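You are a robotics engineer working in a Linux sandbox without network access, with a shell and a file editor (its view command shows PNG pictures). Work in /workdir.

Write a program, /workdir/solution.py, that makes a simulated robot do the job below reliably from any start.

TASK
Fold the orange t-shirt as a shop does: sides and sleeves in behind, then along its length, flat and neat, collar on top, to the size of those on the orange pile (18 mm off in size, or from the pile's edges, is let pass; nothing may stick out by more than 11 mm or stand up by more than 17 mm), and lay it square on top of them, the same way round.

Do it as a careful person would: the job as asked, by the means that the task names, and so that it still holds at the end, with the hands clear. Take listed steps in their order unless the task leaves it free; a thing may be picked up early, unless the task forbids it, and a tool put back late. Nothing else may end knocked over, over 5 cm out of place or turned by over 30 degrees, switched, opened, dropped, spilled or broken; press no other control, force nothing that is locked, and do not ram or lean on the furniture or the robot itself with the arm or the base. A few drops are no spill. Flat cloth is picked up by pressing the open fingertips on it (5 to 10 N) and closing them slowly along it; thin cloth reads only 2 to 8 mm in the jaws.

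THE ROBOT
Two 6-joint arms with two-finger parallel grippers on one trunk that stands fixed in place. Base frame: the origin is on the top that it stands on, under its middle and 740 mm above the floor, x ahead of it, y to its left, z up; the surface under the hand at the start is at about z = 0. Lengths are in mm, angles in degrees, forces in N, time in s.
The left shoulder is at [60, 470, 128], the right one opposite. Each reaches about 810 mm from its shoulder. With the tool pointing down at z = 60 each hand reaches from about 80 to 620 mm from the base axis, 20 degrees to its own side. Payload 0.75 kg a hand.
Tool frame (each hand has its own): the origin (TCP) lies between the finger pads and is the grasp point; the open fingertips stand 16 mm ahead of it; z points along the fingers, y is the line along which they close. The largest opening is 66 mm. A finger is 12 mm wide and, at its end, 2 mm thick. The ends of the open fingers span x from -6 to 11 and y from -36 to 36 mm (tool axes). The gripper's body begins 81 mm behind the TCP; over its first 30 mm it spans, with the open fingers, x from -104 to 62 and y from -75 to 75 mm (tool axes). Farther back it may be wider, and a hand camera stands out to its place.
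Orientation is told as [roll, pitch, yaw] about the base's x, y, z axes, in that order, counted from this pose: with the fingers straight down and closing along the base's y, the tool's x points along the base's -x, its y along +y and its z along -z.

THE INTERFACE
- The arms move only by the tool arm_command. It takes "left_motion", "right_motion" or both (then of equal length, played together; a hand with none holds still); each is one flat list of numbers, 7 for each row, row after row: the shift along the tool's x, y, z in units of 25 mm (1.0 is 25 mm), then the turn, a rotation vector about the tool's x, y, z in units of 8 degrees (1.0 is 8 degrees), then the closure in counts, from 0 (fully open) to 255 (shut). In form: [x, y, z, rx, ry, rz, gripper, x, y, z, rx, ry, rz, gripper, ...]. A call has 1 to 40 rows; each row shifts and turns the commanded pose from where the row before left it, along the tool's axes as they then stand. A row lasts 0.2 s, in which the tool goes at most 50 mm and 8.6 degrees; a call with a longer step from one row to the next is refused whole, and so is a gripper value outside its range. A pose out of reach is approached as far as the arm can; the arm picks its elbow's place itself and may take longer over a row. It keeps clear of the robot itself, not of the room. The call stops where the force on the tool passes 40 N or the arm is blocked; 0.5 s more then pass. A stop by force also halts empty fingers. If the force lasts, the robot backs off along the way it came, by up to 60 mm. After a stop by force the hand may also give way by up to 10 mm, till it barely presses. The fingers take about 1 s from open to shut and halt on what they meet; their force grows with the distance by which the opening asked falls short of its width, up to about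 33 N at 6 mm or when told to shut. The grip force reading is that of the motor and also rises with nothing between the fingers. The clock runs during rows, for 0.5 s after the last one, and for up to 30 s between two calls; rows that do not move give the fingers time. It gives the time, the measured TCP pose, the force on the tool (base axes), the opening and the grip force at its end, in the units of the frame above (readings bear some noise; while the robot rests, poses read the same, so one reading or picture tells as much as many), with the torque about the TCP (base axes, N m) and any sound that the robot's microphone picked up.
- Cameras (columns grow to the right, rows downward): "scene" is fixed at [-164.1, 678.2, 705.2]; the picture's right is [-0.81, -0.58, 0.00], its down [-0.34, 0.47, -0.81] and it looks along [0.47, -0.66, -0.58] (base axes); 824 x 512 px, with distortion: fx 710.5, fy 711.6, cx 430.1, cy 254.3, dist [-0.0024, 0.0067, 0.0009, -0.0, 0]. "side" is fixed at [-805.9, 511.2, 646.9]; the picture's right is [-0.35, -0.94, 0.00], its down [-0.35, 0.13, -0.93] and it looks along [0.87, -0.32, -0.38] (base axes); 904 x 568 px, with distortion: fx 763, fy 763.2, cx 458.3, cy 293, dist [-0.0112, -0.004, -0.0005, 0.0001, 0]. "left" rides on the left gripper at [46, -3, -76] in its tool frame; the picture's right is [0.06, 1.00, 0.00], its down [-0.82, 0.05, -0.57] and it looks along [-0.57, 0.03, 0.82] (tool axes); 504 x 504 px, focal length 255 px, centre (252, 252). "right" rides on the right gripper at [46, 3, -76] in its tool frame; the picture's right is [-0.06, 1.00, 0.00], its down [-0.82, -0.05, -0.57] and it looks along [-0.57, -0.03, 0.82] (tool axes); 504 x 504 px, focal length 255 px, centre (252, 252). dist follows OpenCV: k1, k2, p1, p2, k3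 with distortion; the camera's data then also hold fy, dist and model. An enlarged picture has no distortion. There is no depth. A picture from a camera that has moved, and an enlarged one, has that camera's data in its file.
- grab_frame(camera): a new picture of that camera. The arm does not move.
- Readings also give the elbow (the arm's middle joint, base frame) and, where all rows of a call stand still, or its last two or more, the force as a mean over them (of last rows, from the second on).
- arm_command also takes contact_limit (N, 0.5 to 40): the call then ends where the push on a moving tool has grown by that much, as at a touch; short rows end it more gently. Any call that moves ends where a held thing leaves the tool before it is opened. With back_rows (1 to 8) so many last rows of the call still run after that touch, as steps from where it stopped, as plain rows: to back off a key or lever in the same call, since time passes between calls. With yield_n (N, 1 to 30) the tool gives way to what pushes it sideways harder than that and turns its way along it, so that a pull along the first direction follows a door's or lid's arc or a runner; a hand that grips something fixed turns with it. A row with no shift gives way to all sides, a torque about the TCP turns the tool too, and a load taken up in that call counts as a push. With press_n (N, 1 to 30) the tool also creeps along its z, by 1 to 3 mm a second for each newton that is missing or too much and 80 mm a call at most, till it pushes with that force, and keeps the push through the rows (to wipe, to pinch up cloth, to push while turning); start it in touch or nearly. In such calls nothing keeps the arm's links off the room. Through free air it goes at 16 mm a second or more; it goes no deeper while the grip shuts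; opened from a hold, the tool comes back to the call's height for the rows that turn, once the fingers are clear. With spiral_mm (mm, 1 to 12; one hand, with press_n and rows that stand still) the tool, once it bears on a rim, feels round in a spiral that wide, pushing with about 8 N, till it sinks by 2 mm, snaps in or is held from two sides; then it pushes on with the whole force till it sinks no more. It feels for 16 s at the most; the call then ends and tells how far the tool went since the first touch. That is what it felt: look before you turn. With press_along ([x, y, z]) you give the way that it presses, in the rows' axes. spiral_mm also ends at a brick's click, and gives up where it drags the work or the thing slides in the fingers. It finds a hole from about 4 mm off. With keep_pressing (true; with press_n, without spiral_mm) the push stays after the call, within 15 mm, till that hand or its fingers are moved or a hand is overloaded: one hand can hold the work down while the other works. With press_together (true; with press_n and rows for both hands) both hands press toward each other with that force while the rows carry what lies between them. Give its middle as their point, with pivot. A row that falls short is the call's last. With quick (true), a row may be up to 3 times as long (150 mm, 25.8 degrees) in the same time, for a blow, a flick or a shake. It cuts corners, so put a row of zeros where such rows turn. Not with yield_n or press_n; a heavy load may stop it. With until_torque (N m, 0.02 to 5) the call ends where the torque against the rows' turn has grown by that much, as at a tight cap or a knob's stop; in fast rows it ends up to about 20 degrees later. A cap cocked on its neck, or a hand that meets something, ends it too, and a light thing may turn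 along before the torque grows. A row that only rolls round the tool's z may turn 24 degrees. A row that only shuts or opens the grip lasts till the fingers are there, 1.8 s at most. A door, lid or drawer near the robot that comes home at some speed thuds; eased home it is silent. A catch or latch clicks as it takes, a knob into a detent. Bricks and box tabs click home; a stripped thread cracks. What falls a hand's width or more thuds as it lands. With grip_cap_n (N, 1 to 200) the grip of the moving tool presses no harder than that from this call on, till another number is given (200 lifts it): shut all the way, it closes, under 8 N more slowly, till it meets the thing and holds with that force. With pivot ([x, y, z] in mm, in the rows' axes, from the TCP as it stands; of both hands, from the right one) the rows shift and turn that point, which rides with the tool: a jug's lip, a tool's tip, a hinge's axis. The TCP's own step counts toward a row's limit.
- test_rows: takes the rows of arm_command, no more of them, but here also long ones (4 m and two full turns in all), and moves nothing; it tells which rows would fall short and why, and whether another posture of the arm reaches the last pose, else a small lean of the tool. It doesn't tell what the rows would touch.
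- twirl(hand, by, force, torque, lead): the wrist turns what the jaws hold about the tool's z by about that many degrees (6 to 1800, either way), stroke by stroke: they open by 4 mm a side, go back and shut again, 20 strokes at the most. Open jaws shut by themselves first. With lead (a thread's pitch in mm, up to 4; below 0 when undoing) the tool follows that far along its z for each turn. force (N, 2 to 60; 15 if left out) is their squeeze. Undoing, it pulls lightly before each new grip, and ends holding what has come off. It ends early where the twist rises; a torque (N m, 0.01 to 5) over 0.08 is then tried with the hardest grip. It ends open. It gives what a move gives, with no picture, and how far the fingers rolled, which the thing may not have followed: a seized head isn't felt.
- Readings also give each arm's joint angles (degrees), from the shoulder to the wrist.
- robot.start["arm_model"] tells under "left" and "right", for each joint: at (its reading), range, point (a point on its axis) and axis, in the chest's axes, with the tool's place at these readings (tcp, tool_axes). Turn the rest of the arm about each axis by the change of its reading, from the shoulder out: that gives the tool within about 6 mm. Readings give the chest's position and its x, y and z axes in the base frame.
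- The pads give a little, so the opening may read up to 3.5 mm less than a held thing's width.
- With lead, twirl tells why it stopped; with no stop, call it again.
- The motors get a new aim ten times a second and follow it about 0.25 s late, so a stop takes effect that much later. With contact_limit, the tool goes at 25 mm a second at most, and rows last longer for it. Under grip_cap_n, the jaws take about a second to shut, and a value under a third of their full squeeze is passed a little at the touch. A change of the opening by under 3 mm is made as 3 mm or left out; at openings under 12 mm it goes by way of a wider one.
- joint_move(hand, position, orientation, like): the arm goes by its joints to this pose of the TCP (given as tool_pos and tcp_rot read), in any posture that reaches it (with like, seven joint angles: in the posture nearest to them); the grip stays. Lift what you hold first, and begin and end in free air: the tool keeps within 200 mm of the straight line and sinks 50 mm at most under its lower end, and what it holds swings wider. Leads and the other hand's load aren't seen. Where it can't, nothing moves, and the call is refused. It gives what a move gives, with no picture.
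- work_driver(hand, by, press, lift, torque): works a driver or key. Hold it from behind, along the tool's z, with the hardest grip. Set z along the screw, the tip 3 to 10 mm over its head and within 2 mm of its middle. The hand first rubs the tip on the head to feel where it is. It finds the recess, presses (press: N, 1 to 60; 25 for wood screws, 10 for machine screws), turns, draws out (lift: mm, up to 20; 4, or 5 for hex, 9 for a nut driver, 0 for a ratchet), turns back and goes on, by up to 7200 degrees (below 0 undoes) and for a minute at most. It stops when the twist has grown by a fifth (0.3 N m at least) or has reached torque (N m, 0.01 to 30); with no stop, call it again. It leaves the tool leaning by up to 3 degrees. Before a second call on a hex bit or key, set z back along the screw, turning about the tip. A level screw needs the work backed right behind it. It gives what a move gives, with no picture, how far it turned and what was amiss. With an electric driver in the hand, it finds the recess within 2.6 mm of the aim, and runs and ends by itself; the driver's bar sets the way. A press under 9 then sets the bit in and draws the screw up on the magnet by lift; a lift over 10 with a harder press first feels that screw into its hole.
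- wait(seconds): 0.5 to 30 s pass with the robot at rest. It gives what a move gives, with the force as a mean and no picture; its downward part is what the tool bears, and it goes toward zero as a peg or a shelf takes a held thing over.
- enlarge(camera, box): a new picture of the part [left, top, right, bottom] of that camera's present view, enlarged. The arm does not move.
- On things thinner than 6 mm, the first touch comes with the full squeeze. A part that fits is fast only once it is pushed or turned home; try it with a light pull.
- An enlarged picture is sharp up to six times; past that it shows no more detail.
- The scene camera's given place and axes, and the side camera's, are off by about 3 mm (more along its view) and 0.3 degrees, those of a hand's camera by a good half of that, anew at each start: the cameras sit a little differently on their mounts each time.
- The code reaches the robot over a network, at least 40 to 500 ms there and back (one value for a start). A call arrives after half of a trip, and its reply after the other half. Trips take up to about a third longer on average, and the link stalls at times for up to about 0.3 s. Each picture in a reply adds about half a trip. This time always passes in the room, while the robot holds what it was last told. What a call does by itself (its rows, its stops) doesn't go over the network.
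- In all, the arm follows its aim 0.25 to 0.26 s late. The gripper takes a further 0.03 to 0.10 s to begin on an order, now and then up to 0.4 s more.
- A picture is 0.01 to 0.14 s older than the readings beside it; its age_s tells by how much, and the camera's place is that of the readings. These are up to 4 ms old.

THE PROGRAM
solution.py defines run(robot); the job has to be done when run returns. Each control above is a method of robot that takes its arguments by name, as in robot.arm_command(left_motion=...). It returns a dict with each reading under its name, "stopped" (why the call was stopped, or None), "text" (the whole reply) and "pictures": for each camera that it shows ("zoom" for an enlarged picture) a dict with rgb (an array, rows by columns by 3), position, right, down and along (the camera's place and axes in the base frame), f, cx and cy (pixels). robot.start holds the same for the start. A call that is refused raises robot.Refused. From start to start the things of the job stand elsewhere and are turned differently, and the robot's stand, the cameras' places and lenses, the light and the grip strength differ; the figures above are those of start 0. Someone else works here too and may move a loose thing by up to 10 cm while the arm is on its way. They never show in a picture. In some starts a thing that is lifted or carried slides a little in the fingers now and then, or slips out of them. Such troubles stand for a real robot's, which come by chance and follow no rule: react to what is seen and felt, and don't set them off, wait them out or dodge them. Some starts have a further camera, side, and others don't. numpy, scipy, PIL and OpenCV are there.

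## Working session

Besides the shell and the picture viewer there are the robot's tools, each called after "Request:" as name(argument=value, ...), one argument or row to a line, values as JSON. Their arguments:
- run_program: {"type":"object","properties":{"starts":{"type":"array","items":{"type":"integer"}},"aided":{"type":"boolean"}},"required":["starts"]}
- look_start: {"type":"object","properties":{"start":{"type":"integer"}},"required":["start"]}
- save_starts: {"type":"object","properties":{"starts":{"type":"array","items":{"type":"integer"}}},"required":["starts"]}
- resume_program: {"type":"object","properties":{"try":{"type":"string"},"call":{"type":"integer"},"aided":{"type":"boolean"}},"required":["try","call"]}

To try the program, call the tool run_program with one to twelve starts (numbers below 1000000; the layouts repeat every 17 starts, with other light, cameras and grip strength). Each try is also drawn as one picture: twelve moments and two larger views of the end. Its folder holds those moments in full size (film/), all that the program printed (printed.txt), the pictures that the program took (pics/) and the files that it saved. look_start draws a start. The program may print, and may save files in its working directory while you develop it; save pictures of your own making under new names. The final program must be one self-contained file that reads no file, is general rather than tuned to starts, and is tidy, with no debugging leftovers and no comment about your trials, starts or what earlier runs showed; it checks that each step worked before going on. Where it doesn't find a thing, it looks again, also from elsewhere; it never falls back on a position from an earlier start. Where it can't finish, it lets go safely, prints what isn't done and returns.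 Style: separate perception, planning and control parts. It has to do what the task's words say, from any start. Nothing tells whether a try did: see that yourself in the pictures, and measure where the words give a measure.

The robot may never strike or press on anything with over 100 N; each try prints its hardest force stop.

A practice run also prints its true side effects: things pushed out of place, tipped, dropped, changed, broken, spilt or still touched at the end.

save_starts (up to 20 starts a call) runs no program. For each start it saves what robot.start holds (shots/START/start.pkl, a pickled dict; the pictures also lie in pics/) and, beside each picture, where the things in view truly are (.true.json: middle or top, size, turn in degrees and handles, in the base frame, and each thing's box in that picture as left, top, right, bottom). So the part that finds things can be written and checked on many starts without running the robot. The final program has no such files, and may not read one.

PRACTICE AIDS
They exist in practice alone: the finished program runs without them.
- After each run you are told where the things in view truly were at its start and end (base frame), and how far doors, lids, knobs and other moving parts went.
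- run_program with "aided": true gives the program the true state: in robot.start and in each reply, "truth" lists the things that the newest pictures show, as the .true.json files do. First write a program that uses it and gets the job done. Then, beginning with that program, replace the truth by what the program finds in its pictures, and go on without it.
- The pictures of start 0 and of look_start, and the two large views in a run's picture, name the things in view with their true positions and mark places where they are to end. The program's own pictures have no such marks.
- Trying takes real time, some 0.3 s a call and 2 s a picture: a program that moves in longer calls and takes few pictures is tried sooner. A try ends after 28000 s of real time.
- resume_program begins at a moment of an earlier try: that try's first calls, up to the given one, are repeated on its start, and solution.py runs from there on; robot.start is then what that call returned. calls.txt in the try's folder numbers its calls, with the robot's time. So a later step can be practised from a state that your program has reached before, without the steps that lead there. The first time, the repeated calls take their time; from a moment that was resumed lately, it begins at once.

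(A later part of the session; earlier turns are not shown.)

```bash
cd /workdir; cat src/35_pile.py src/40_shirt.py
```

```text
# =============================================================================
# Perception: the print and the pile
# =============================================================================

DISC_RADIUS = 47.0                           # the print: a pale disc with a dark eye ...
TEXT_BELOW_DISC, TEXT_SIZE = 80.0, (26.0, 150.0)   # ... and a line of text on the side away from the collar


def find_disc(rgb, grid):
    """Where a top-down picture shows the printed disc most clearly: its middle and a score up to 1."""
    orange, value = is_orange(rgb), rgb.max(-1).astype(np.float32)
    if not orange.any():
        return None, 0.0
    pale = ~orange & (value > 0.8 * np.median(value[orange]))
    reach = int((DISC_RADIUS + 18) / grid.step)
    radius = norm(np.stack(np.mgrid[-reach:reach + 1, -reach:reach + 1], -1)) * grid.step

    def share(mask, inner, outer):
        ring = ((radius >= inner) & (radius < outer)).astype(np.float32)
        return cv2.filter2D(mask.astype(np.float32), -1, ring / ring.sum(), borderType=cv2.BORDER_CONSTANT)

    score = (share(pale, 20, DISC_RADIUS) * share(orange, DISC_RADIUS, DISC_RADIUS + 16)
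             * (0.3 + 0.7 * share(~pale, 0, 12)))
    best = np.unravel_index(score.argmax(), grid.shape)
    return grid.to_table(best[::-1]), float(score[best])


def print_direction(rgb, grid, disc):
    """The unit vector from the text to the disc, which points at the collar, and how clear the text is."""
    orange = is_orange(rgb)
    pale = (~orange & (rgb.max(-1) > 0.8 * np.median(rgb.max(-1)[orange]))).astype(np.float32)
    angles = np.arange(0.0, 360.0, 1.0)
    ahead = heading(angles)[:, None, None]

    def band(mask, first, last):
        down = np.arange(first, last + 1, 3.0)[:, None, None]
        across = np.linspace(-0.5, 0.5, 40)[:, None] * TEXT_SIZE[1]
        return grid.sample(mask, disc - down * ahead + across * left_of(ahead)).mean((1, 2))

    near, far = TEXT_BELOW_DISC - TEXT_SIZE[0] / 2, TEXT_BELOW_DISC + TEXT_SIZE[0] / 2
    score = band(pale, near, far) * band(orange, near - 14, near - 2) * (0.5 + 0.5 * band(orange, far + 2, far + 8))
    score = ndimage.gaussian_filter1d(score, 2.0, mode="wrap")
    return heading(angles[score.argmax()]), float(score.max())


@dataclass
class Pile(Box):
    """The top shirt of the pile; `ahead` points at its collar."""
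    height: float = 0.0


def measure_pile(views, near, height=40.0):
    """The folded shirt that lies uppermost near a place, from its print and its outline; None if it isn't seen."""
    grid = Grid(near - 230.0, near + 230.0, 1.5)
    sightings = []
    for view in views:
        disc, score = find_disc(view.top_down(view.rgb, grid, height), grid)
        if score > 0.55:
            sight = at_height(disc, height) - view.position
            sightings.append((view, unit(sight), view.focal[0] * sight[2] ** 2 / norm(sight) ** 3))
    if not sightings:
        return None
    seen, rays, weights = (list(part) for part in zip(*sightings))
    rays, weights, origins = np.array(rays), np.array(weights) ** 2, np.array([view.position for view in seen])
    across_ray = np.eye(3) - rays[:, :, None] * rays[:, None]
    trust = weights / weights.max()
    for _ in range(6):
        prior = np.diag([0.0, 0.0, 0.01])
        middle = np.linalg.solve(np.einsum("n,nij->ij", trust, across_ray) + prior,
                                 np.einsum("n,nij,nj->i", trust, across_ray, origins) + prior[2] * height)
        miss = norm(np.einsum("nij,nj->ni", across_ray, middle - origins))
        trust = weights / weights.max() / (1 + (miss / 3.0) ** 2)
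    best = [seen[k] for k in np.argsort(-trust)[:5]]
    directions = [print_direction(view.top_down(view.rgb, grid, middle[2]), grid, middle[:2]) for view in best]
    ahead = unit(sum(direction * score ** 2 for direction, score in directions))
    pile = Pile(middle[:2], ahead, 0.0, 0.0, middle[2])
    slants = np.array([edge_lines(view, pile)[1:, 1] for view in best])
    if np.isfinite(slants).any():
        pile.ahead = heading(bearing(ahead) + 0.6 * np.nanmedian(slants))
    reaches = np.fmin.reduce([edge_lines(view, pile)[:, 0] for view in best])
    if np.isnan(reaches).any():
        reaches = np.fmin.reduce([edge_lines(view, pile)[:, 0] for view in seen])
    if np.isnan(reaches).any():
        return None
    pile.centre = pile.point((reaches[0] - reaches[1]) / 2, (reaches[2] - reaches[3]) / 2)
    pile.length, pile.width = reaches.reshape(2, 2).sum(1)
    return pile


def edge_lines(view, pile):
    """The cloth's edges ahead of, behind, left and right of the pile's middle: how far out, and how slanted."""
    grid = Grid(pile.centre - 200.0, pile.centre + 200.0, 1.0)
    rgb = view.top_down(view.rgb, grid, pile.height - 10.0)
    orange = is_orange(rgb)
    bare = ~orange & (rgb.max(-1) > 42) & (view.top_down(usable_pixels(view, None) * np.uint8(255), grid, pile.height - 10.0) > 250)
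    out, aside = np.arange(175.0, 80.0, -1.0), np.linspace(-75.0, 75.0, 31)
    lines = np.full((4, 2), np.nan)
    for line, way in zip(lines, (pile.ahead, -pile.ahead, left_of(pile.ahead), -left_of(pile.ahead))):
        spots = pile.centre + out[:, None, None] * way + aside[:, None] * left_of(way)
        edge = (grid.sample(orange, spots) > 0.5).argmax(0)
        clear = (edge > 5) & (grid.sample(bare, spots)[edge - 5, np.arange(len(aside))] > 0.5)
        if clear.sum() > 15:
            line[:] = np.percentile(out[edge[clear]], 90), -np.degrees(np.polyfit(aside[clear], out[edge[clear]], 1)[0])
    return lines


def find_pile_and_shirt(views):
    """The middle of the pile (the squarest patch of cloth with the print on it) and the places that the rest covers."""
    grid = Grid((-250.0, -750.0), (900.0, 750.0), 3.0)
    top = TopView(views, grid, 25.0)
    labels, count = ndimage.label(grid.morph(top.cloth, cv2.MORPH_OPEN, 9))
    patches = [labels == label for label in range(1, count + 1) if np.sum(labels == label) * grid.step ** 2 > 8000]

    def pile_likeness(patch):
        _, sides, _ = cv2.minAreaRect(np.argwhere(patch).astype(np.float32))
        near = grid.morph(patch, cv2.MORPH_DILATE, 20)
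        return patch.sum() / np.prod(sides) + find_disc(top.rgb * near[..., None], grid)[1]

    if len(patches) < 2:
        return None
    patches.sort(key=pile_likeness)
    return grid.points()[patches[-1]].mean(0), grid.points()[max(patches[:-1], key=np.sum)]


# =============================================================================
# Perception: the shirt's shape
# =============================================================================

# One half of the flat shirt, as (along, across) from its middle; `along` runs towards the collar.
HEM_CORNER, ARMPIT, CUFF = np.array([-242.0, 168.0]), np.array([34.0, 168.0]), np.array([24.0, 207.0])
SLEEVE_TIP, SHOULDER_END, NECK_POINT = np.array([116.0, 265.0]), np.array([194.0, 149.0]), np.array([242.0, 56.0])
HALF_PATTERN = np.array([HEM_CORNER, ARMPIT, CUFF, SLEEVE_TIP, SHOULDER_END, NECK_POINT, (231.0, 32.0), (227.0, 10.0)])
DISC_ALONG = 115.0
SHIRT_LENGTH = NECK_POINT[0] - HEM_CORNER[0]


def both_halves(half):
    """A closed, anticlockwise polygon from its left half, given from the hem up."""
    return np.vstack([half * [1, -1], half[::-1]])


def mirrored(point, side):
    return np.asarray(point) * [1, side]


class Outline:
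    """Evenly spaced points round an anticlockwise polygon, with their outward normals."""
    STEP = 4.0

    def __init__(self, polygon):
        ring = np.vstack([polygon, polygon[:1]])
        self.points = resample(ring, max(int(norm(np.diff(ring, axis=0)).sum() / self.STEP), 12))[:-1]
        self.normals = -left_of(unit(np.roll(self.points, -2, 0) - np.roll(self.points, 2, 0)))

    @classmethod
    def of(cls, top, mask=None):
        """The outline of the cloth in a top view; `real` tells where its edge was seen."""
        mask = top.mask if mask is None else mask
        contour = max(cv2.findContours(mask.astype(np.uint8), cv2.RETR_EXTERNAL, cv2.CHAIN_APPROX_NONE)[0], key=len)
        polygon = ndimage.gaussian_filter1d(top.grid.to_table(contour[:, 0]), 1.0, axis=0, mode="wrap")
        outline = cls(polygon if cv2.contourArea(polygon.astype(np.float32), True) > 0 else polygon[::-1])
        outline.points += outline.normals * top.grid.step / 2
        outline.real = top.grid.sample(top.seen, outline.points + 7 * outline.normals) > 0.5
        return outline

    def sharpness(self, reach=24.0):
        """By how many degrees the outline turns round each point, and the direction in which that corner points."""
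        steps = int(reach / self.STEP)
        before = unit(self.points - np.roll(self.points, steps, 0))
        after = unit(np.roll(self.points, -steps, 0) - self.points)
        return wrap(bearing(after) - bearing(before)), -left_of(unit(before + after))


PATTERN_POLYGON = both_halves(HALF_PATTERN)
PATTERN = Outline(PATTERN_POLYGON)
_along, _across = PATTERN.points.T
PARTS = {"whole": np.ones(len(_along), bool), "collar": _along > SHOULDER_END[0], "hem": _along < HEM_CORNER[0] + 90}
for _side in (1, -1):
    PARTS["sleeve", _side] = (_side * _across > HEM_CORNER[1] + 8)
    PARTS["side", _side] = (np.abs(_side * _across - HEM_CORNER[1]) < 1) & (_along < ARMPIT[0])
    PARTS["half", _side] = _side * _across > -NECK_POINT[1] - 5


class PatternMatcher:
    """Lays the pattern of the flat shirt, or a part of it, on an outline."""

    def __init__(self, top):
        self.top = top
        self.outline = Outline.of(top)
        self.points, self.normals = self.outline.points[self.outline.real], self.outline.normals[self.outline.real]
        self.tree = cKDTree(np.hstack([self.points, 22.0 * self.normals]))

    def nearest(self, frame, part):
        """For the pattern's points: their places, the outline's like points, and how far off these are."""
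        places, normals = frame.point(*PATTERN.points[part].T), PATTERN.normals[part] @ frame.axes()
        distance, index = self.tree.query(np.hstack([places, 22.0 * normals]))
        return places, index, distance

    def support(self, frame, part, tolerance=9.0):
        """The share of a part of the pattern that the outline follows."""
        return np.mean(self.nearest(frame, PARTS[part])[2] < tolerance)

    def refine(self, frame, part):
        for scale in (14, 10, 8, 6, 5, 5):
            places, index, distance = self.nearest(frame, PARTS[part])
            weight = 1 / (1 + (distance / scale) ** 2)
            normals, lever = self.normals[index], left_of(places - frame.centre) / 200.0
            slopes = np.column_stack([normals, np.sum(normals * lever, 1)]) * weight[:, None]
            misses = np.sum((self.points[index] - places) * normals, 1) * weight
            step = np.linalg.solve(slopes.T @ slopes + 0.05 * np.eye(3), slopes.T @ misses)
            frame = shirt_frame(frame.centre + step[:2], bearing(frame.ahead) + np.degrees(step[2] / 200.0))
        return frame

    def guesses(self, part, count=10):
        """Places of the pattern that many pairs of like edges vote for."""
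        model, facing = PATTERN.points[PARTS[part]][::2], bearing(PATTERN.normals[PARTS[part]][::2])
        middle = model.mean(0)
        grid = Grid(self.points.min(0) - 300, self.points.max(0) + 300, 8.0)
        peaks = []
        for angle in np.arange(0.0, 360.0, 4.0):
            axes = shirt_frame(np.zeros(2), angle).axes()
            seen, known = np.nonzero(np.abs(wrap(bearing(self.normals)[:, None] - facing - angle)) < 14)
            column, row = np.round(grid.to_pixels(self.points[seen] - (model[known] - middle) @ axes)).astype(int).T
            keep = (np.minimum(row, column) >= 0) & (row < grid.shape[0]) & (column < grid.shape[1])
            votes = np.bincount(row[keep] * grid.shape[1] + column[keep], minlength=np.prod(grid.shape))
            votes = cv2.GaussianBlur(votes.reshape(grid.shape).astype(np.float32), (0, 0), 0.9)
            best = np.unravel_index(votes.argmax(), grid.shape)
            peaks.append((votes[best], shirt_frame(grid.to_table(best[::-1]) - middle @ axes, angle)))
        chosen = []
        for _, frame in sorted(peaks, key=lambda peak: -peak[0]):
            if all(frame.ahead @ other.ahead < 0.985 for other in chosen):
                chosen.append(frame)
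        return chosen[:count]

    def fit(self, part):
        """The place of the shirt that suits a part of its pattern best, and the share of that part that is borne out."""
        frames = [self.refine(frame, part) for frame in self.guesses(part)]
        best = max(frames, key=lambda frame: self.support(frame, part) + 0.5 * self.support(frame, "whole"))
        return best, self.support(best, part)

    def edge_near(self, frame, point):
        """A point of the pattern on the table, shifted as the outline round it is."""
        around = norm(PATTERN.points - point) < 55
        places, index, distance = self.nearest(frame, around)
        weight = 1 / (1 + (distance / 12.0) ** 2)
        slopes = self.normals[index] * weight[:, None]
        misses = np.sum((self.points[index] - places) * self.normals[index], 1) * weight
        return frame.point(*point) + np.linalg.solve(slopes.T @ slopes + 0.3 * np.eye(2), slopes.T @ misses)

    def corner(self, frame, point, outward, reach=75.0):
        """Where a corner of the pattern is on the outline, and whether it lies flat there; None if it is missing."""
        place = self.edge_near(frame, point)
        shifted = shirt_frame(frame.centre + place - frame.point(*point), bearing(frame.ahead))
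        around = norm(PATTERN.points - point) < 40
        if norm(place - frame.point(*point)) < 32 and np.mean(self.nearest(shifted, around)[2] < 12) > 0.8:
            return place, True
        offsets = frame.local(self.points) - point
        near = norm(offsets) < reach
        if not near.any():
            return None, False
        return self.points[near][(offsets[near] @ unit(outward) - 0.3 * norm(offsets[near])).argmax()], False

    def face_up(self, frame):
        """Whether the print shows where it would on a shirt that lies so with its front up."""
        top = self.top
        printed = top.grid.morph(top.mask, cv2.MORPH_ERODE, 5) & ~top.orange
        offset = frame.local(top.grid.points()[printed]) - [DISC_ALONG, 0.0]
        on_disc = norm(offset) < DISC_RADIUS + 15
        on_text = (np.abs(offset + [TEXT_BELOW_DISC, 0.0]) < np.array(TEXT_SIZE) / 2 + 12).all(1)
        in_place = np.sum(on_disc | on_text)
        return in_place * top.grid.step ** 2 > 500 and in_place > 0.7 * len(offset)


def shirt_frame(centre, angle):
    return Box(centre, heading(angle), SHIRT_LENGTH, 2 * HEM_CORNER[1])


def fit_box(outline, guess):
    """The rectangle that the outline's four sides make, starting from a rough one."""
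    points, normals = outline.points[outline.real], outline.normals[outline.real]
    box = guess
    for _ in range(4):
        local, facing = box.local(points), normals @ box.axes().T
        half, reaches, slants, weights = np.array([box.length, box.width]) / 2, [], [], []
        for axis, sign in itertools.product((0, 1), (1, -1)):
            on_side = (sign * facing[:, axis] > 0.75) & (np.abs(local[:, 1 - axis]) < 0.8 * half[1 - axis])
            if on_side.sum() < 12:
                reaches.append(half[axis])
                continue
            out, aside = sign * local[on_side, axis], local[on_side, 1 - axis]
            reaches.append(np.percentile(out, 70))
            slants.append(np.degrees(np.polyfit(aside, out, 1)[0]) * sign * (1 if axis else -1))
            weights.append(np.ptp(aside) ** 3 * (0.3 if (axis, sign) == (0, 1) else 1.0))
        front, back, left, right = reaches
        angle = bearing(box.ahead) + (np.average(slants, weights=weights) if slants else 0.0)
        box = Box(box.point((front - back) / 2, (left - right) / 2), heading(angle), front + back, left + right)
    return box


def fingers_fit(top, wanted, closing, opening, reach=45.0):
    """The place nearest to the wanted one where both open fingertips come down on the cloth."""
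    depth = ndimage.distance_transform_edt(top.mask) * top.grid.step - top.grid.step / 2
    offsets = np.mgrid[-reach:reach + 1:1.5, -reach:reach + 1:1.5].reshape(2, -1).T
    along = heading(closing)
    ends = np.array([way * opening / 2 * along + aside * left_of(along) for way in (1, -1) for aside in (-5.0, 5.0)])
    inside = top.grid.sample(depth, wanted + offsets[:, None] + ends).min(1)
    return at_height(wanted + offsets[(norm(offsets) + 12.0 * np.maximum(2.5 - inside, 0)).argmin()], 0.0)


def recognise(matcher):
    """The frame in which the shirt lies and the parts that lie flat in it; no parts if it is a heap."""
    needs = {"collar": (9.0, 0.85), "hem": (16.0, 0.85), ("half", 1): (13.0, 0.68), ("half", -1): (13.0, 0.68)}
    best = -1.0, None, set()
    for part in ("whole", *needs):
        frame = matcher.fit(part)[0]
        parts = {name for name, (tolerance, share) in needs.items() if matcher.support(frame, name, tolerance) > share}
        inside = np.mean(depth_inside(frame.corners(110.0), matcher.points) > 0)
        score = matcher.support(frame, "whole", 13.0) + bool(parts)
        if score > best[0] and inside > 0.97:
            best = score, frame, parts
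    return best[1:]
```

```bash
cd /workdir; cat src/45_folded.py src/50_armplan.py src/52_routes.py
```

```text
# =============================================================================
# Perception: the shirt while it is being folded
# =============================================================================

def fit_line(along, across):
    """Offset and slope of the line that most points follow, and each point's distance from it."""
    weight = np.ones(len(along))
    for _ in range(5):
        slope, offset = np.polyfit(along, across, 1, w=weight)
        misses = across - offset - slope * along
        weight = 1 / np.sqrt(1 + (misses / 3.0) ** 2)
    return offset, slope, misses


def measure_first_fold(matcher, expected, side, width):
    """For a shirt with one side folded in: its frame, and the strip of this width that begins at the fold; else None."""
    part = ("half", -side)
    frame = max(matcher.refine(expected, part), matcher.fit(part)[0], key=lambda frame: matcher.support(frame, part, 13.0))
    along, across = (frame.local(matcher.points) * [1, side]).T
    on_fold = (side * matcher.normals @ left_of(frame.ahead) > 0.7) & (along > -225) & (along < 200) & (across > 50)
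    trace("first fold", 100 * matcher.support(frame, part, 13.0), on_fold.sum())
    if matcher.support(frame, part, 13.0) < 0.7 or on_fold.sum() < 70 or matcher.face_up(frame):
        return None
    offset, slope, misses = fit_line(along[on_fold], across[on_fold])
    trace("first fold line", offset, np.degrees(slope), misses.min(), misses.max())
    if abs(offset - width / 2) > 22 or abs(slope) > 0.08 or np.percentile(np.abs(misses), 95) > 12:
        return None
    angle = bearing(frame.ahead) + side * np.degrees(np.arctan(slope))
    return frame, Box(frame.point(0.0, side * (offset - width / 2)), heading(angle), SHIRT_LENGTH, width)


def rectangle_misfit(outline, box):
    """How far the outline sticks out of a box, and how far it falls short of the box's sides away from the corners."""
    local = np.abs(box.local(outline.points[outline.real])) - [box.length / 2, box.width / 2]
    return local.max(), -local.max(1)[local.min(1) < -45].min()


def strip_ends(outline, strip):
    """How far along the strip the hem and the neck points lie, on its left and on its right."""
    along, across = strip.local(outline.points[outline.real]).T
    halves = [(side * across > 20) & (side * across < 88) for side in (1, -1)]
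    return (np.array([np.median(along[half & (along < 0)]) for half in halves]),
            np.array([np.percentile(along[half & (along > 0)], 85) for half in halves]))

# =============================================================================
# Planning: arm motions
# =============================================================================

# Spheres (x, y, z, radius) that cover a hand, in its tool frame.
HAND_SPHERES = np.array([(0, 0, -50, 32), (0, 50, -98, 30), (0, -50, -98, 30), (-74, 0, -112, 33),
                         (32, 0, -100, 30), (0, 0, -145, 45), (0, 0, -200, 45)], float)
ARM_RADII = np.r_[HAND_SPHERES[:, 3], [42.0] * 4]
# Spheres that cover the camera post between the arms and the arms' feet.
STAND_SPHERES = np.array([(0, 0, 10, 52), (0, 0, 70, 45)] + [(-0.2 * (z - 70), 0, z, 30) for z in range(120, 760, 40)]
                         + [(60, side * 470, z, radius) for side in (1, -1) for z, radius in ((-30, 115), (80, 75), (160, 55))],
                         float)
IMPOSSIBLE = 1e4                             # the cost of a pose that can't be had
TILT_STEP = 7.5
TILTS = TILT_STEP * np.stack(np.mgrid[-18:19, -18:19], -1)


def hand_spheres(tcp, axes):
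    return tcp[..., None, :] + HAND_SPHERES[:, :3] @ np.swapaxes(axes, -1, -2)


def sphere_gap(centres, radii, other_centres, other_radii):
    gaps = norm(centres[..., :, None, :] - other_centres[..., None, :, :]) - radii[:, None] - other_radii
    return gaps.min((-1, -2))


def clearance(tcp, axes, floor=0.0):
    """The gap between a hand's body and the table or the robot's stand."""
    centres = hand_spheres(tcp, axes)
    stand = sphere_gap(centres, HAND_SPHERES[:, 3], STAND_SPHERES[:, :3], STAND_SPHERES[:, 3])
    return np.minimum(stand, (centres[..., 1:, 2] - HAND_SPHERES[1:, 3]).min(-1) - floor)


def arm_spheres(hand, tcp, axes):
    """The middles of the spheres that cover a hand and its forearm."""
    elbow, wrist = arm_points(hand, inverse(hand, tcp, axes))[:2]
    forearm = wrist[..., None, :] + np.array([[0.2], [0.45], [0.7], [0.95]]) * (elbow - wrist)[..., None, :]
    return np.concatenate([hand_spheres(tcp, axes), forearm], -2)


def arms_gap(first, second):
    return sphere_gap(first, ARM_RADII, second, ARM_RADII)


def leaned(tilt, spin):
    """Tool axes: turned by `spin` about the vertical, then the fingers swung towards the `tilt` vector."""
    tilt = np.asarray(tilt, float)
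    swing = from_rotvec(at_height(-left_of(tilt), 0.0).reshape(-1, 3)).reshape(tilt.shape[:-1] + (3, 3))
    return swing @ turn(2, spin) @ TOOL_DOWN


def tilt_and_spin(axes):
    pointing = axes[:, 2]
    tilt = unit(pointing[:2]) * np.degrees(np.arccos(np.clip(-pointing[2], -1, 1)))
    return tilt, bearing(-(TOOL_DOWN @ leaned(tilt, 0.0).T @ axes)[:2, 0])


@dataclass
class Path:
    """Tool poses, close enough together to be joined by straight steps."""
    tcp: np.ndarray
    axes: np.ndarray

    def __add__(self, other):
        return Path(np.concatenate([self.tcp, other.tcp]), np.concatenate([self.axes, other.axes]))

    def at(self, index):
        """The poses at fractional indices."""
        low = np.clip(np.floor(index).astype(int), 0, len(self.tcp) - 2)
        part = (index - low)[:, None]
        twist = to_rotvec(np.swapaxes(self.axes[low], 1, 2) @ self.axes[low + 1])
        return Path(self.tcp[low] * (1 - part) + self.tcp[low + 1] * part, self.axes[low] @ from_rotvec(twist * part))

    def stretched(self, count):
        return self.at(np.linspace(0, len(self.tcp) - 1, count))

    def effort(self, speed, turning):
        """The rows that each step takes at these limits."""
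        twist = to_rotvec(np.swapaxes(self.axes[:-1], 1, 2) @ self.axes[1:])
        return np.maximum(norm(np.diff(self.tcp, axis=0)) / speed, norm(twist) / turning)


def straight_path(*poses):
    return Path(np.array([pose[0] for pose in poses]), np.array([pose[1] for pose in poses]))


def wrist_reach(joints):
    """How far the wrist is out from the shoulder's upright axis."""
    return (UPPER_ARM * np.sin(np.radians(joints[..., 1] + ARM_KINK))
            + FOREARM * np.sin(np.radians(joints[..., 1] + joints[..., 2])))


def free_path(hand, start, goal, floor=70.0):
    """A move through the air by the joints, raised where it would dip or graze the stand."""
    share = np.linspace(0.0, 1.0, 31)[:, None]
    first, last = inverse(hand, *start), inverse(hand, *goal)
    lowest = min(floor, start[0][2], goal[0][2]) - 2.0
    wanted = min(15.0, clearance(*start) - 1, clearance(*goal) - 1)
    best = None
    for draw_in in (0.0, 10.0, 20.0, 30.0, 45.0):
        joints = first + (last - first) * share + np.sin(np.pi * share) * [0, -draw_in, 0.4 * draw_in, 0, 0, 0]
        path = Path(*forward(hand, joints))
        slack = min(path.tcp[:, 2].min() - lowest, clearance(path.tcp, path.axes).min() - wanted,
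                    wrist_reach(joints).min() - 60.0)
        if best is None or slack > best[0]:
            best = slack, path
        if slack >= 0:
            break
    return best[1]


def carry_path(hand, tips, spins, first_tilt, last_tilt=None, wish=None, partner=None):
    """Tool poses that put the fingertips along `tips`, leaning no more than reach and room demand.

    Returns the path and its cost, which is above IMPOSSIBLE where some pose can't be had.
    """
    count = len(tips)
    spins = np.broadcast_to(spins, (count,))
    axes = leaned(TILTS, 0.0) @ (TOOL_DOWN @ turn(2, spins) @ TOOL_DOWN)[:, None, None]
    tcp = tips[:, None, None] - TIP * axes[..., 2]
    slack = joint_slack(inverse(hand, tcp, axes))
    wish = np.zeros((count, 2)) if wish is None else np.broadcast_to(wish, (count, 2))
    cost = (norm(TILTS - wish[:, None, None]) / 45.0) ** 2 + 0.02 * np.maximum(10 - slack, 0) ** 2 + IMPOSSIBLE * (slack < 0)
    able = slack >= 0
    gap = np.zeros(slack.shape)
    gap[able] = clearance(tcp[able], axes[able])
    if partner is not None:
        others = arm_spheres(OTHER[hand], partner.tcp, partner.axes)[np.nonzero(able)[0]]
        gap[able] = np.minimum(gap[able], arms_gap(arm_spheres(hand, tcp[able], axes[able]), others) - 10)
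    cost += 0.02 * np.maximum(18 - gap, 0) ** 2 + IMPOSSIBLE * (gap < 0)
    for end, tilt in ((0, first_tilt), (-1, last_tilt)):
        if tilt is not None:
            cost[end] = 100.0 * norm(TILTS - tilt) ** 2
            cost[end] -= cost[end].min()
    near = np.mgrid[-2:3, -2:3]
    penalty = 0.12 * (near ** 2).sum(0) ** 1.5
    for k in range(1, count):
        cost[k] += ndimage.grey_erosion(cost[k - 1], structure=-penalty, mode="constant", cval=1e9)
    cell = np.array(np.unravel_index(cost[-1].argmin(), TILTS.shape[:2]))
    total, chosen = cost[-1].min(), [TILTS[tuple(cell)]]
    for k in range(count - 2, -1, -1):
        around = np.pad(cost[k], 2, constant_values=1e9)[cell[0]:cell[0] + 5, cell[1]:cell[1] + 5] + penalty
        cell = cell + np.unravel_index(around.argmin(), (5, 5)) - 2
        chosen.append(TILTS[tuple(cell)])
    tilts = ndimage.gaussian_filter1d(np.array(chosen[::-1]), 1.0, axis=0, mode="nearest")
    tilts[0] = first_tilt
    if last_tilt is not None:
        tilts[-1] = last_tilt
    axes = leaned(tilts, spins)
    return Path(tips - TIP * axes[..., 2], axes), total


def pinch_cost(hand, point, spin, lean):
    """The cost of pinching so. Both fingertips must touch, so the hand can only lean across the line of closing."""
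    axes = leaned(heading(spin) * lean[..., None], spin)
    tcp = point - TIP * axes[..., 2]
    joints = inverse(hand, tcp, axes)
    slack = np.minimum(joint_slack(joints), joint_slack(inverse(hand, tcp + 50 * UP, axes)))
    gap = np.zeros(slack.shape)
    gap[slack > 0] = clearance(tcp[slack > 0], np.broadcast_to(axes, tcp.shape + (3,))[slack > 0], np.min(point[..., 2]))
    cost = ((lean / 25.0) ** 2 + (joints[..., 5] / 120.0) ** 2
            + 0.02 * np.maximum(10 - slack, 0) ** 2 + 0.01 * np.maximum(18 - gap, 0) ** 2)
    return np.where(gap < 4, np.inf, cost)


@dataclass
class Pinch:
    """A place to pinch, and the bearing along which the fingers should close, give or take `leeway`."""
    point: np.ndarray
    closing: float
    leeway: float = 60.0

    def options(self, hand):
        """Ways to set both fingertips down there, as (cost, tilt, spin): the best for each way round the hand."""
        off, flip, lean = (part.ravel() for part in np.meshgrid(
            np.linspace(-self.leeway, self.leeway, 2 * int(np.ceil(self.leeway / 7.5)) + 1), [0.0, 180.0],
            np.arange(-60.0, 61.0, TILT_STEP / 2)))
        spin = wrap(self.closing - 90.0 + off + flip)
        tilt = heading(spin) * lean[:, None]
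        cost = pinch_cost(hand, self.point, spin, lean) + (off / 30.0) ** 2
        best = [np.where(flip == way, cost, np.inf).argmin() for way in (0.0, 180.0)]
        return sorted(((cost[k], tilt[k], spin[k]) for k in set(best) if np.isfinite(cost[k])), key=lambda option: option[0])

    def cost(self, hand):
        return min([option[0] for option in self.options(hand)], default=np.inf)


def plan_carry(routes, starts, turns=0.0, wish=None, flip=None):
    """Paths for one or both hands along their fingertip routes, and the cost of them.

    `starts` gives each hand's possible first (cost, tilt, spin); `turns` is how far the cloth has turned at each point.
    Cloth that is folded over towards the bearing `flip` is mirrored, and the hand turns with it.
    """
    best = None, np.inf
    for order in itertools.permutations(routes):
        paths, total, partner = {}, 0.0, None
        for hand in order:
            found = None, np.inf
            for share, (cost, tilt, spin) in itertools.product((1.0, 0.5, 0.0), starts[hand]):
                if flip is not None:
                    progress = routes[hand][:, :2] @ heading(flip)
                    turns = -wrap(2 * (spin + 90.0 - flip)) * ease((progress - progress.min()) / np.ptp(progress))
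                    turns[:progress.argmin()] = 0.0
                cost = cost + (1 - share) * np.abs(turns).max()
                if cost < found[1] and (share == 1.0 or found[1] > IMPOSSIBLE / 50):
                    path, effort = carry_path(hand, routes[hand], spin + share * turns, tilt, wish=wish, partner=partner)
                    found = min(found, (path, cost + effort), key=lambda option: option[1])
            partner = paths[hand] = found[0]
            total += found[1]
        if total < best[1]:
            best = paths, total
        if best[1] < IMPOSSIBLE / 50:
            break
    return best


class Lookouts:
    """A stock of arm postures from which a hand's camera looks down on the table."""

    def __init__(self, calibration):
        self.stock = {}
        random = np.random.default_rng(0)
        for hand in HANDS:
            joints = random.uniform([-72, -28, 26, -60, 25, -160], [72, 55, 140, 60, 118, 160], (120000, 6))
            _, wrist, tcp, axes = arm_points(hand, joints)
            keep = ((tcp[:, 0] > 120) & (tcp[:, 0] < 520) & (tcp[:, 2] > 170) & (axes[:, 2, 2] < -0.4)
                    & (SIDE[hand] * tcp[:, 1] > 120) & (SIDE[hand] * tcp[:, 1] < 460) & (SIDE[hand] * wrist[:, 1] > 120)
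                    & (wrist_reach(joints) > 140))
            joints, tcp, axes = joints[keep][:7000], tcp[keep][:7000], axes[keep][:7000]
            keep = clearance(tcp, axes) > 40
            self.stock[hand] = (joints[keep],) + calibration.camera_on_tool(hand, tcp[keep], axes[keep])

    def quality(self, hand, points):
        """How well each posture sees each point: 0 is not at all, 1 is from straight above."""
        _, position, axes = self.stock[hand]
        sight = points - position[:, None]
        local = sight @ axes
        pixels = np.clip(local[..., :2] / np.maximum(local[..., 2:], 1.0) * 255.0 + 252.0, 0, 503).astype(int)
        window = cv2.erode(HAND_WINDOW, np.ones((13, 13), np.uint8))
        distance = norm(sight)
        return window[pixels[..., 1], pixels[..., 0]] * (0.5 - 0.5 * sight[..., 2] / distance) * (1 - distance / 5000)

    def choose(self, hand, points, seen, now, avoid=()):
        """The posture that adds most to what is `seen` of the points, and what is seen with it."""
        joints, quality = self.stock[hand][0], self.quality(hand, points)
        gain = np.maximum(quality, seen).mean(1) + 0.15 * quality.mean(1) - 1.5e-4 * np.abs(joints - now).max(1)
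        for other in avoid:
            gain -= 0.3 * np.exp(-(norm((joints - other) * [1.5, 1.5, 1, 1.5, 1, 0.5]) / 50.0) ** 2)
        best = gain.argmax()
        return joints[best], np.maximum(quality[best], seen)



# =============================================================================
# Planning: where to hold the shirt, and the fingertips' routes
# =============================================================================

OPENING = 33.0                               # of the fingers, for a pinch
HEM_GRIP, SLEEVE_GRIP = HEM_CORNER + [13.0, -21.0], SLEEVE_TIP + [-5.0, -29.0]
HEM_END_GRIP, SHOULDER_GRIP = HEM_CORNER + [21.0, -13.0], np.array([183.0, 128.0])
COLLAR_GRIP = np.array([209.0, 74.0])        # on the strip that is left when the sides are folded in
COLLAR_CLOSINGS = (15.0, -15.0)              # the fingers close a little outward there, across the shoulders' edges
PACKET_BALANCE = np.array([-7.0, 0.0])        # the centre of mass of the folded shirt, from its middle
GATHERED = OPENING / 2 - 4.0                 # by so much a pinch draws the cloth towards the fingers


@dataclass
class Hold:
    """Two places at which to take up the shirt."""
    points: np.ndarray                       # on the table
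    closing: float                           # the bearing along which the fingers close
    grips: np.ndarray                        # in the pattern, as seen once the shirt lies on its front
    side: int                                # the side that is held (sleeve first, then hem), or 0 for an end
    exact: bool                              # whether the cloth lies flat at both


def find_holds(matcher, frame, parts):
    """The ways to take up a shirt that lies in this frame, of which these parts are known to lie flat."""
    mirror = -1 if matcher.face_up(frame) else 1
    kinds = [(side, 90.0, [(SLEEVE_TIP, SLEEVE_GRIP, (0.2, 1), side), (HEM_CORNER, HEM_GRIP, (-1, 0.7), side)]) for side in (1, -1)]
    if "collar" in parts:
        kinds.append((0, 0.0, [(np.array([204.0, 130.0]), SHOULDER_GRIP, (1, 0.5), side) for side in (1, -1)]))
    if "hem" in parts:
        kinds.append((0, 0.0, [(HEM_CORNER, HEM_END_GRIP, (-1, 1), side) for side in (1, -1)]))
    holds = []
    for side, angle, corners in kinds:
        closing, points, grips, flat = bearing(frame.ahead) + angle, [], [], []
        for corner, grip, outward, way in corners:
            corner, grip = mirrored(corner, way), mirrored(grip, way)
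            place, lies_flat = matcher.corner(frame, corner, mirrored(outward, way))
            if place is None:
                break
            points.append(fingers_fit(matcher.top, place + (grip - corner) @ frame.axes(), closing, OPENING))
            grips.append(corner + frame.local(points[-1]) - frame.local(place) if lies_flat else frame.local(points[-1]))
            flat.append(lies_flat)
        else:
            grips = np.array(grips)
            stretch = norm(grips[0] - grips[1]) - norm(points[0] - points[1])
            grips -= max(stretch - 12.0, 0.0) / 2 * unit(grips - grips.mean(0))
            holds.append(Hold(np.array(points), closing, mirrored(grips, mirror), side * mirror, all(flat)))
    return holds


def drawing_way(grips):
    """The direction in the pattern along which the shirt is drawn out when it is held at these grips."""
    square = left_of(unit(grips[0] - grips[1]))
    square = square * np.sign(square @ grips.mean(0))
    return unit(square + V['skew'] * np.round(square))


def hanging_depth(grips):
    """How far the shirt hangs down from the middle between two grips."""
    return np.max((grips.mean(0) - PATTERN_POLYGON) @ drawing_way(grips))


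def laying_routes(tips, ends, way, depth, run_up=40.0, lift=14, descent=10):
    """Routes that lift the cloth till it hangs free, then draw it along `way` while they lower it to `ends`.

    Returns the routes, and how far the line between the hands has turned at each of their points.
    """
    hands, way = list(tips), at_height(way, 0.0)
    first, last = np.array([tips[hand] for hand in hands]), np.array([ends[hand] for hand in hands])
    top = at_height(last.mean(0) - way * (depth + run_up), depth + 30.0)
    share = np.linspace(0.0, 1.0, lift + 1)
    middle = first.mean(0) + (top - first.mean(0)) * np.column_stack([share, share, np.sin(share * np.pi / 2)])
    middle = np.vstack([middle, np.linspace(top, last.mean(0), descent + 1)[1:]])

    first_arm, last_arm = first[0] - first.mean(0), last[0] - last.mean(0)
    lead = last_arm @ way
    aside = (last_arm - lead * way)[:2]
    facing = SIDE[hands[0]] * 90.0
    share = ease(share * 1.15)
    turns = share * (wrap(bearing(aside) - facing) - wrap(bearing(first_arm) - facing)) * (len(hands) - 1)
    length = norm(first_arm[:2]) + share * (norm(aside) - norm(first_arm[:2]))
    rising = at_height(heading(bearing(first_arm) + turns) * length[:, None], first_arm[2] + share * (lead - first_arm[2]))
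    swing = np.linspace(0.0, np.pi / 2, descent + 1)[1:, None]
    sinking = at_height(aside, 0.0) + lead * (np.cos(swing) * UP + np.sin(swing) * way) + np.sin(swing) * last_arm[2] * UP
    arms = np.vstack([rising, sinking])
    turns = np.r_[turns, turns[-1] + wrap(bearing(sinking) - bearing(aside)) * (len(hands) - 1)]
    return {hand: middle + sign * arms for hand, sign in zip(hands, (1, -1))}, turns


def slack_when_drawn(height):
    """How much shorter cloth comes out along the table for being drawn from this height."""
    return 0.028 * height ** 1.5


def folding_route(start, end, height, count=13):
    """An arch from a pinch to where that bit of cloth is to lie once it is folded over."""
    share = np.linspace(0.0, 1.0, count)[:, None]
    peak = 1 - np.sqrt((2 * share - 1) ** 2 + 0.04)
    return start + (end - start) * share + UP * height * (peak - peak[0]) / (peak.max() - peak[0])


def towing_way(grip):
    """The direction, in its own axes, in which a packet trails behind a grip."""
    return unit(grip - PACKET_BALANCE)


def towing_track(packet, goal, grip, straight, sweep, count=31):
    """The way for one grip that brings the packet, trailing behind it like a cart, from its place to the goal.

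    The last `straight` mm run straight on. Returns the grip's places and how far the packet has turned at each.
    """
    lever = norm(grip - PACKET_BALANCE)
    boom = lever + (packet.length ** 2 + packet.width ** 2) / 12 / lever
    first, last = towing_way(grip) @ packet.axes(), towing_way(grip) @ goal.axes()
    start, end = packet.point(*grip) - boom * first, goal.point(*grip) - boom * last
    bend = end - straight * last
    span = norm(bend - start)
    curve = CubicHermiteSpline([0.0, 1.0], [start, bend], [first * span * sweep[0], last * span * sweep[1]])
    share = np.linspace(0.0, 1.0, 120)
    axle, ahead = np.vstack([curve(share), end]), np.vstack([unit(curve(share, 1)), last])
    turns = np.unwrap(wrap(bearing(ahead) - bearing(first)), period=360.0)
    track = resample(np.column_stack([axle + boom * ahead, turns]), count)
    return track[:, :2], track[:, 2]
```

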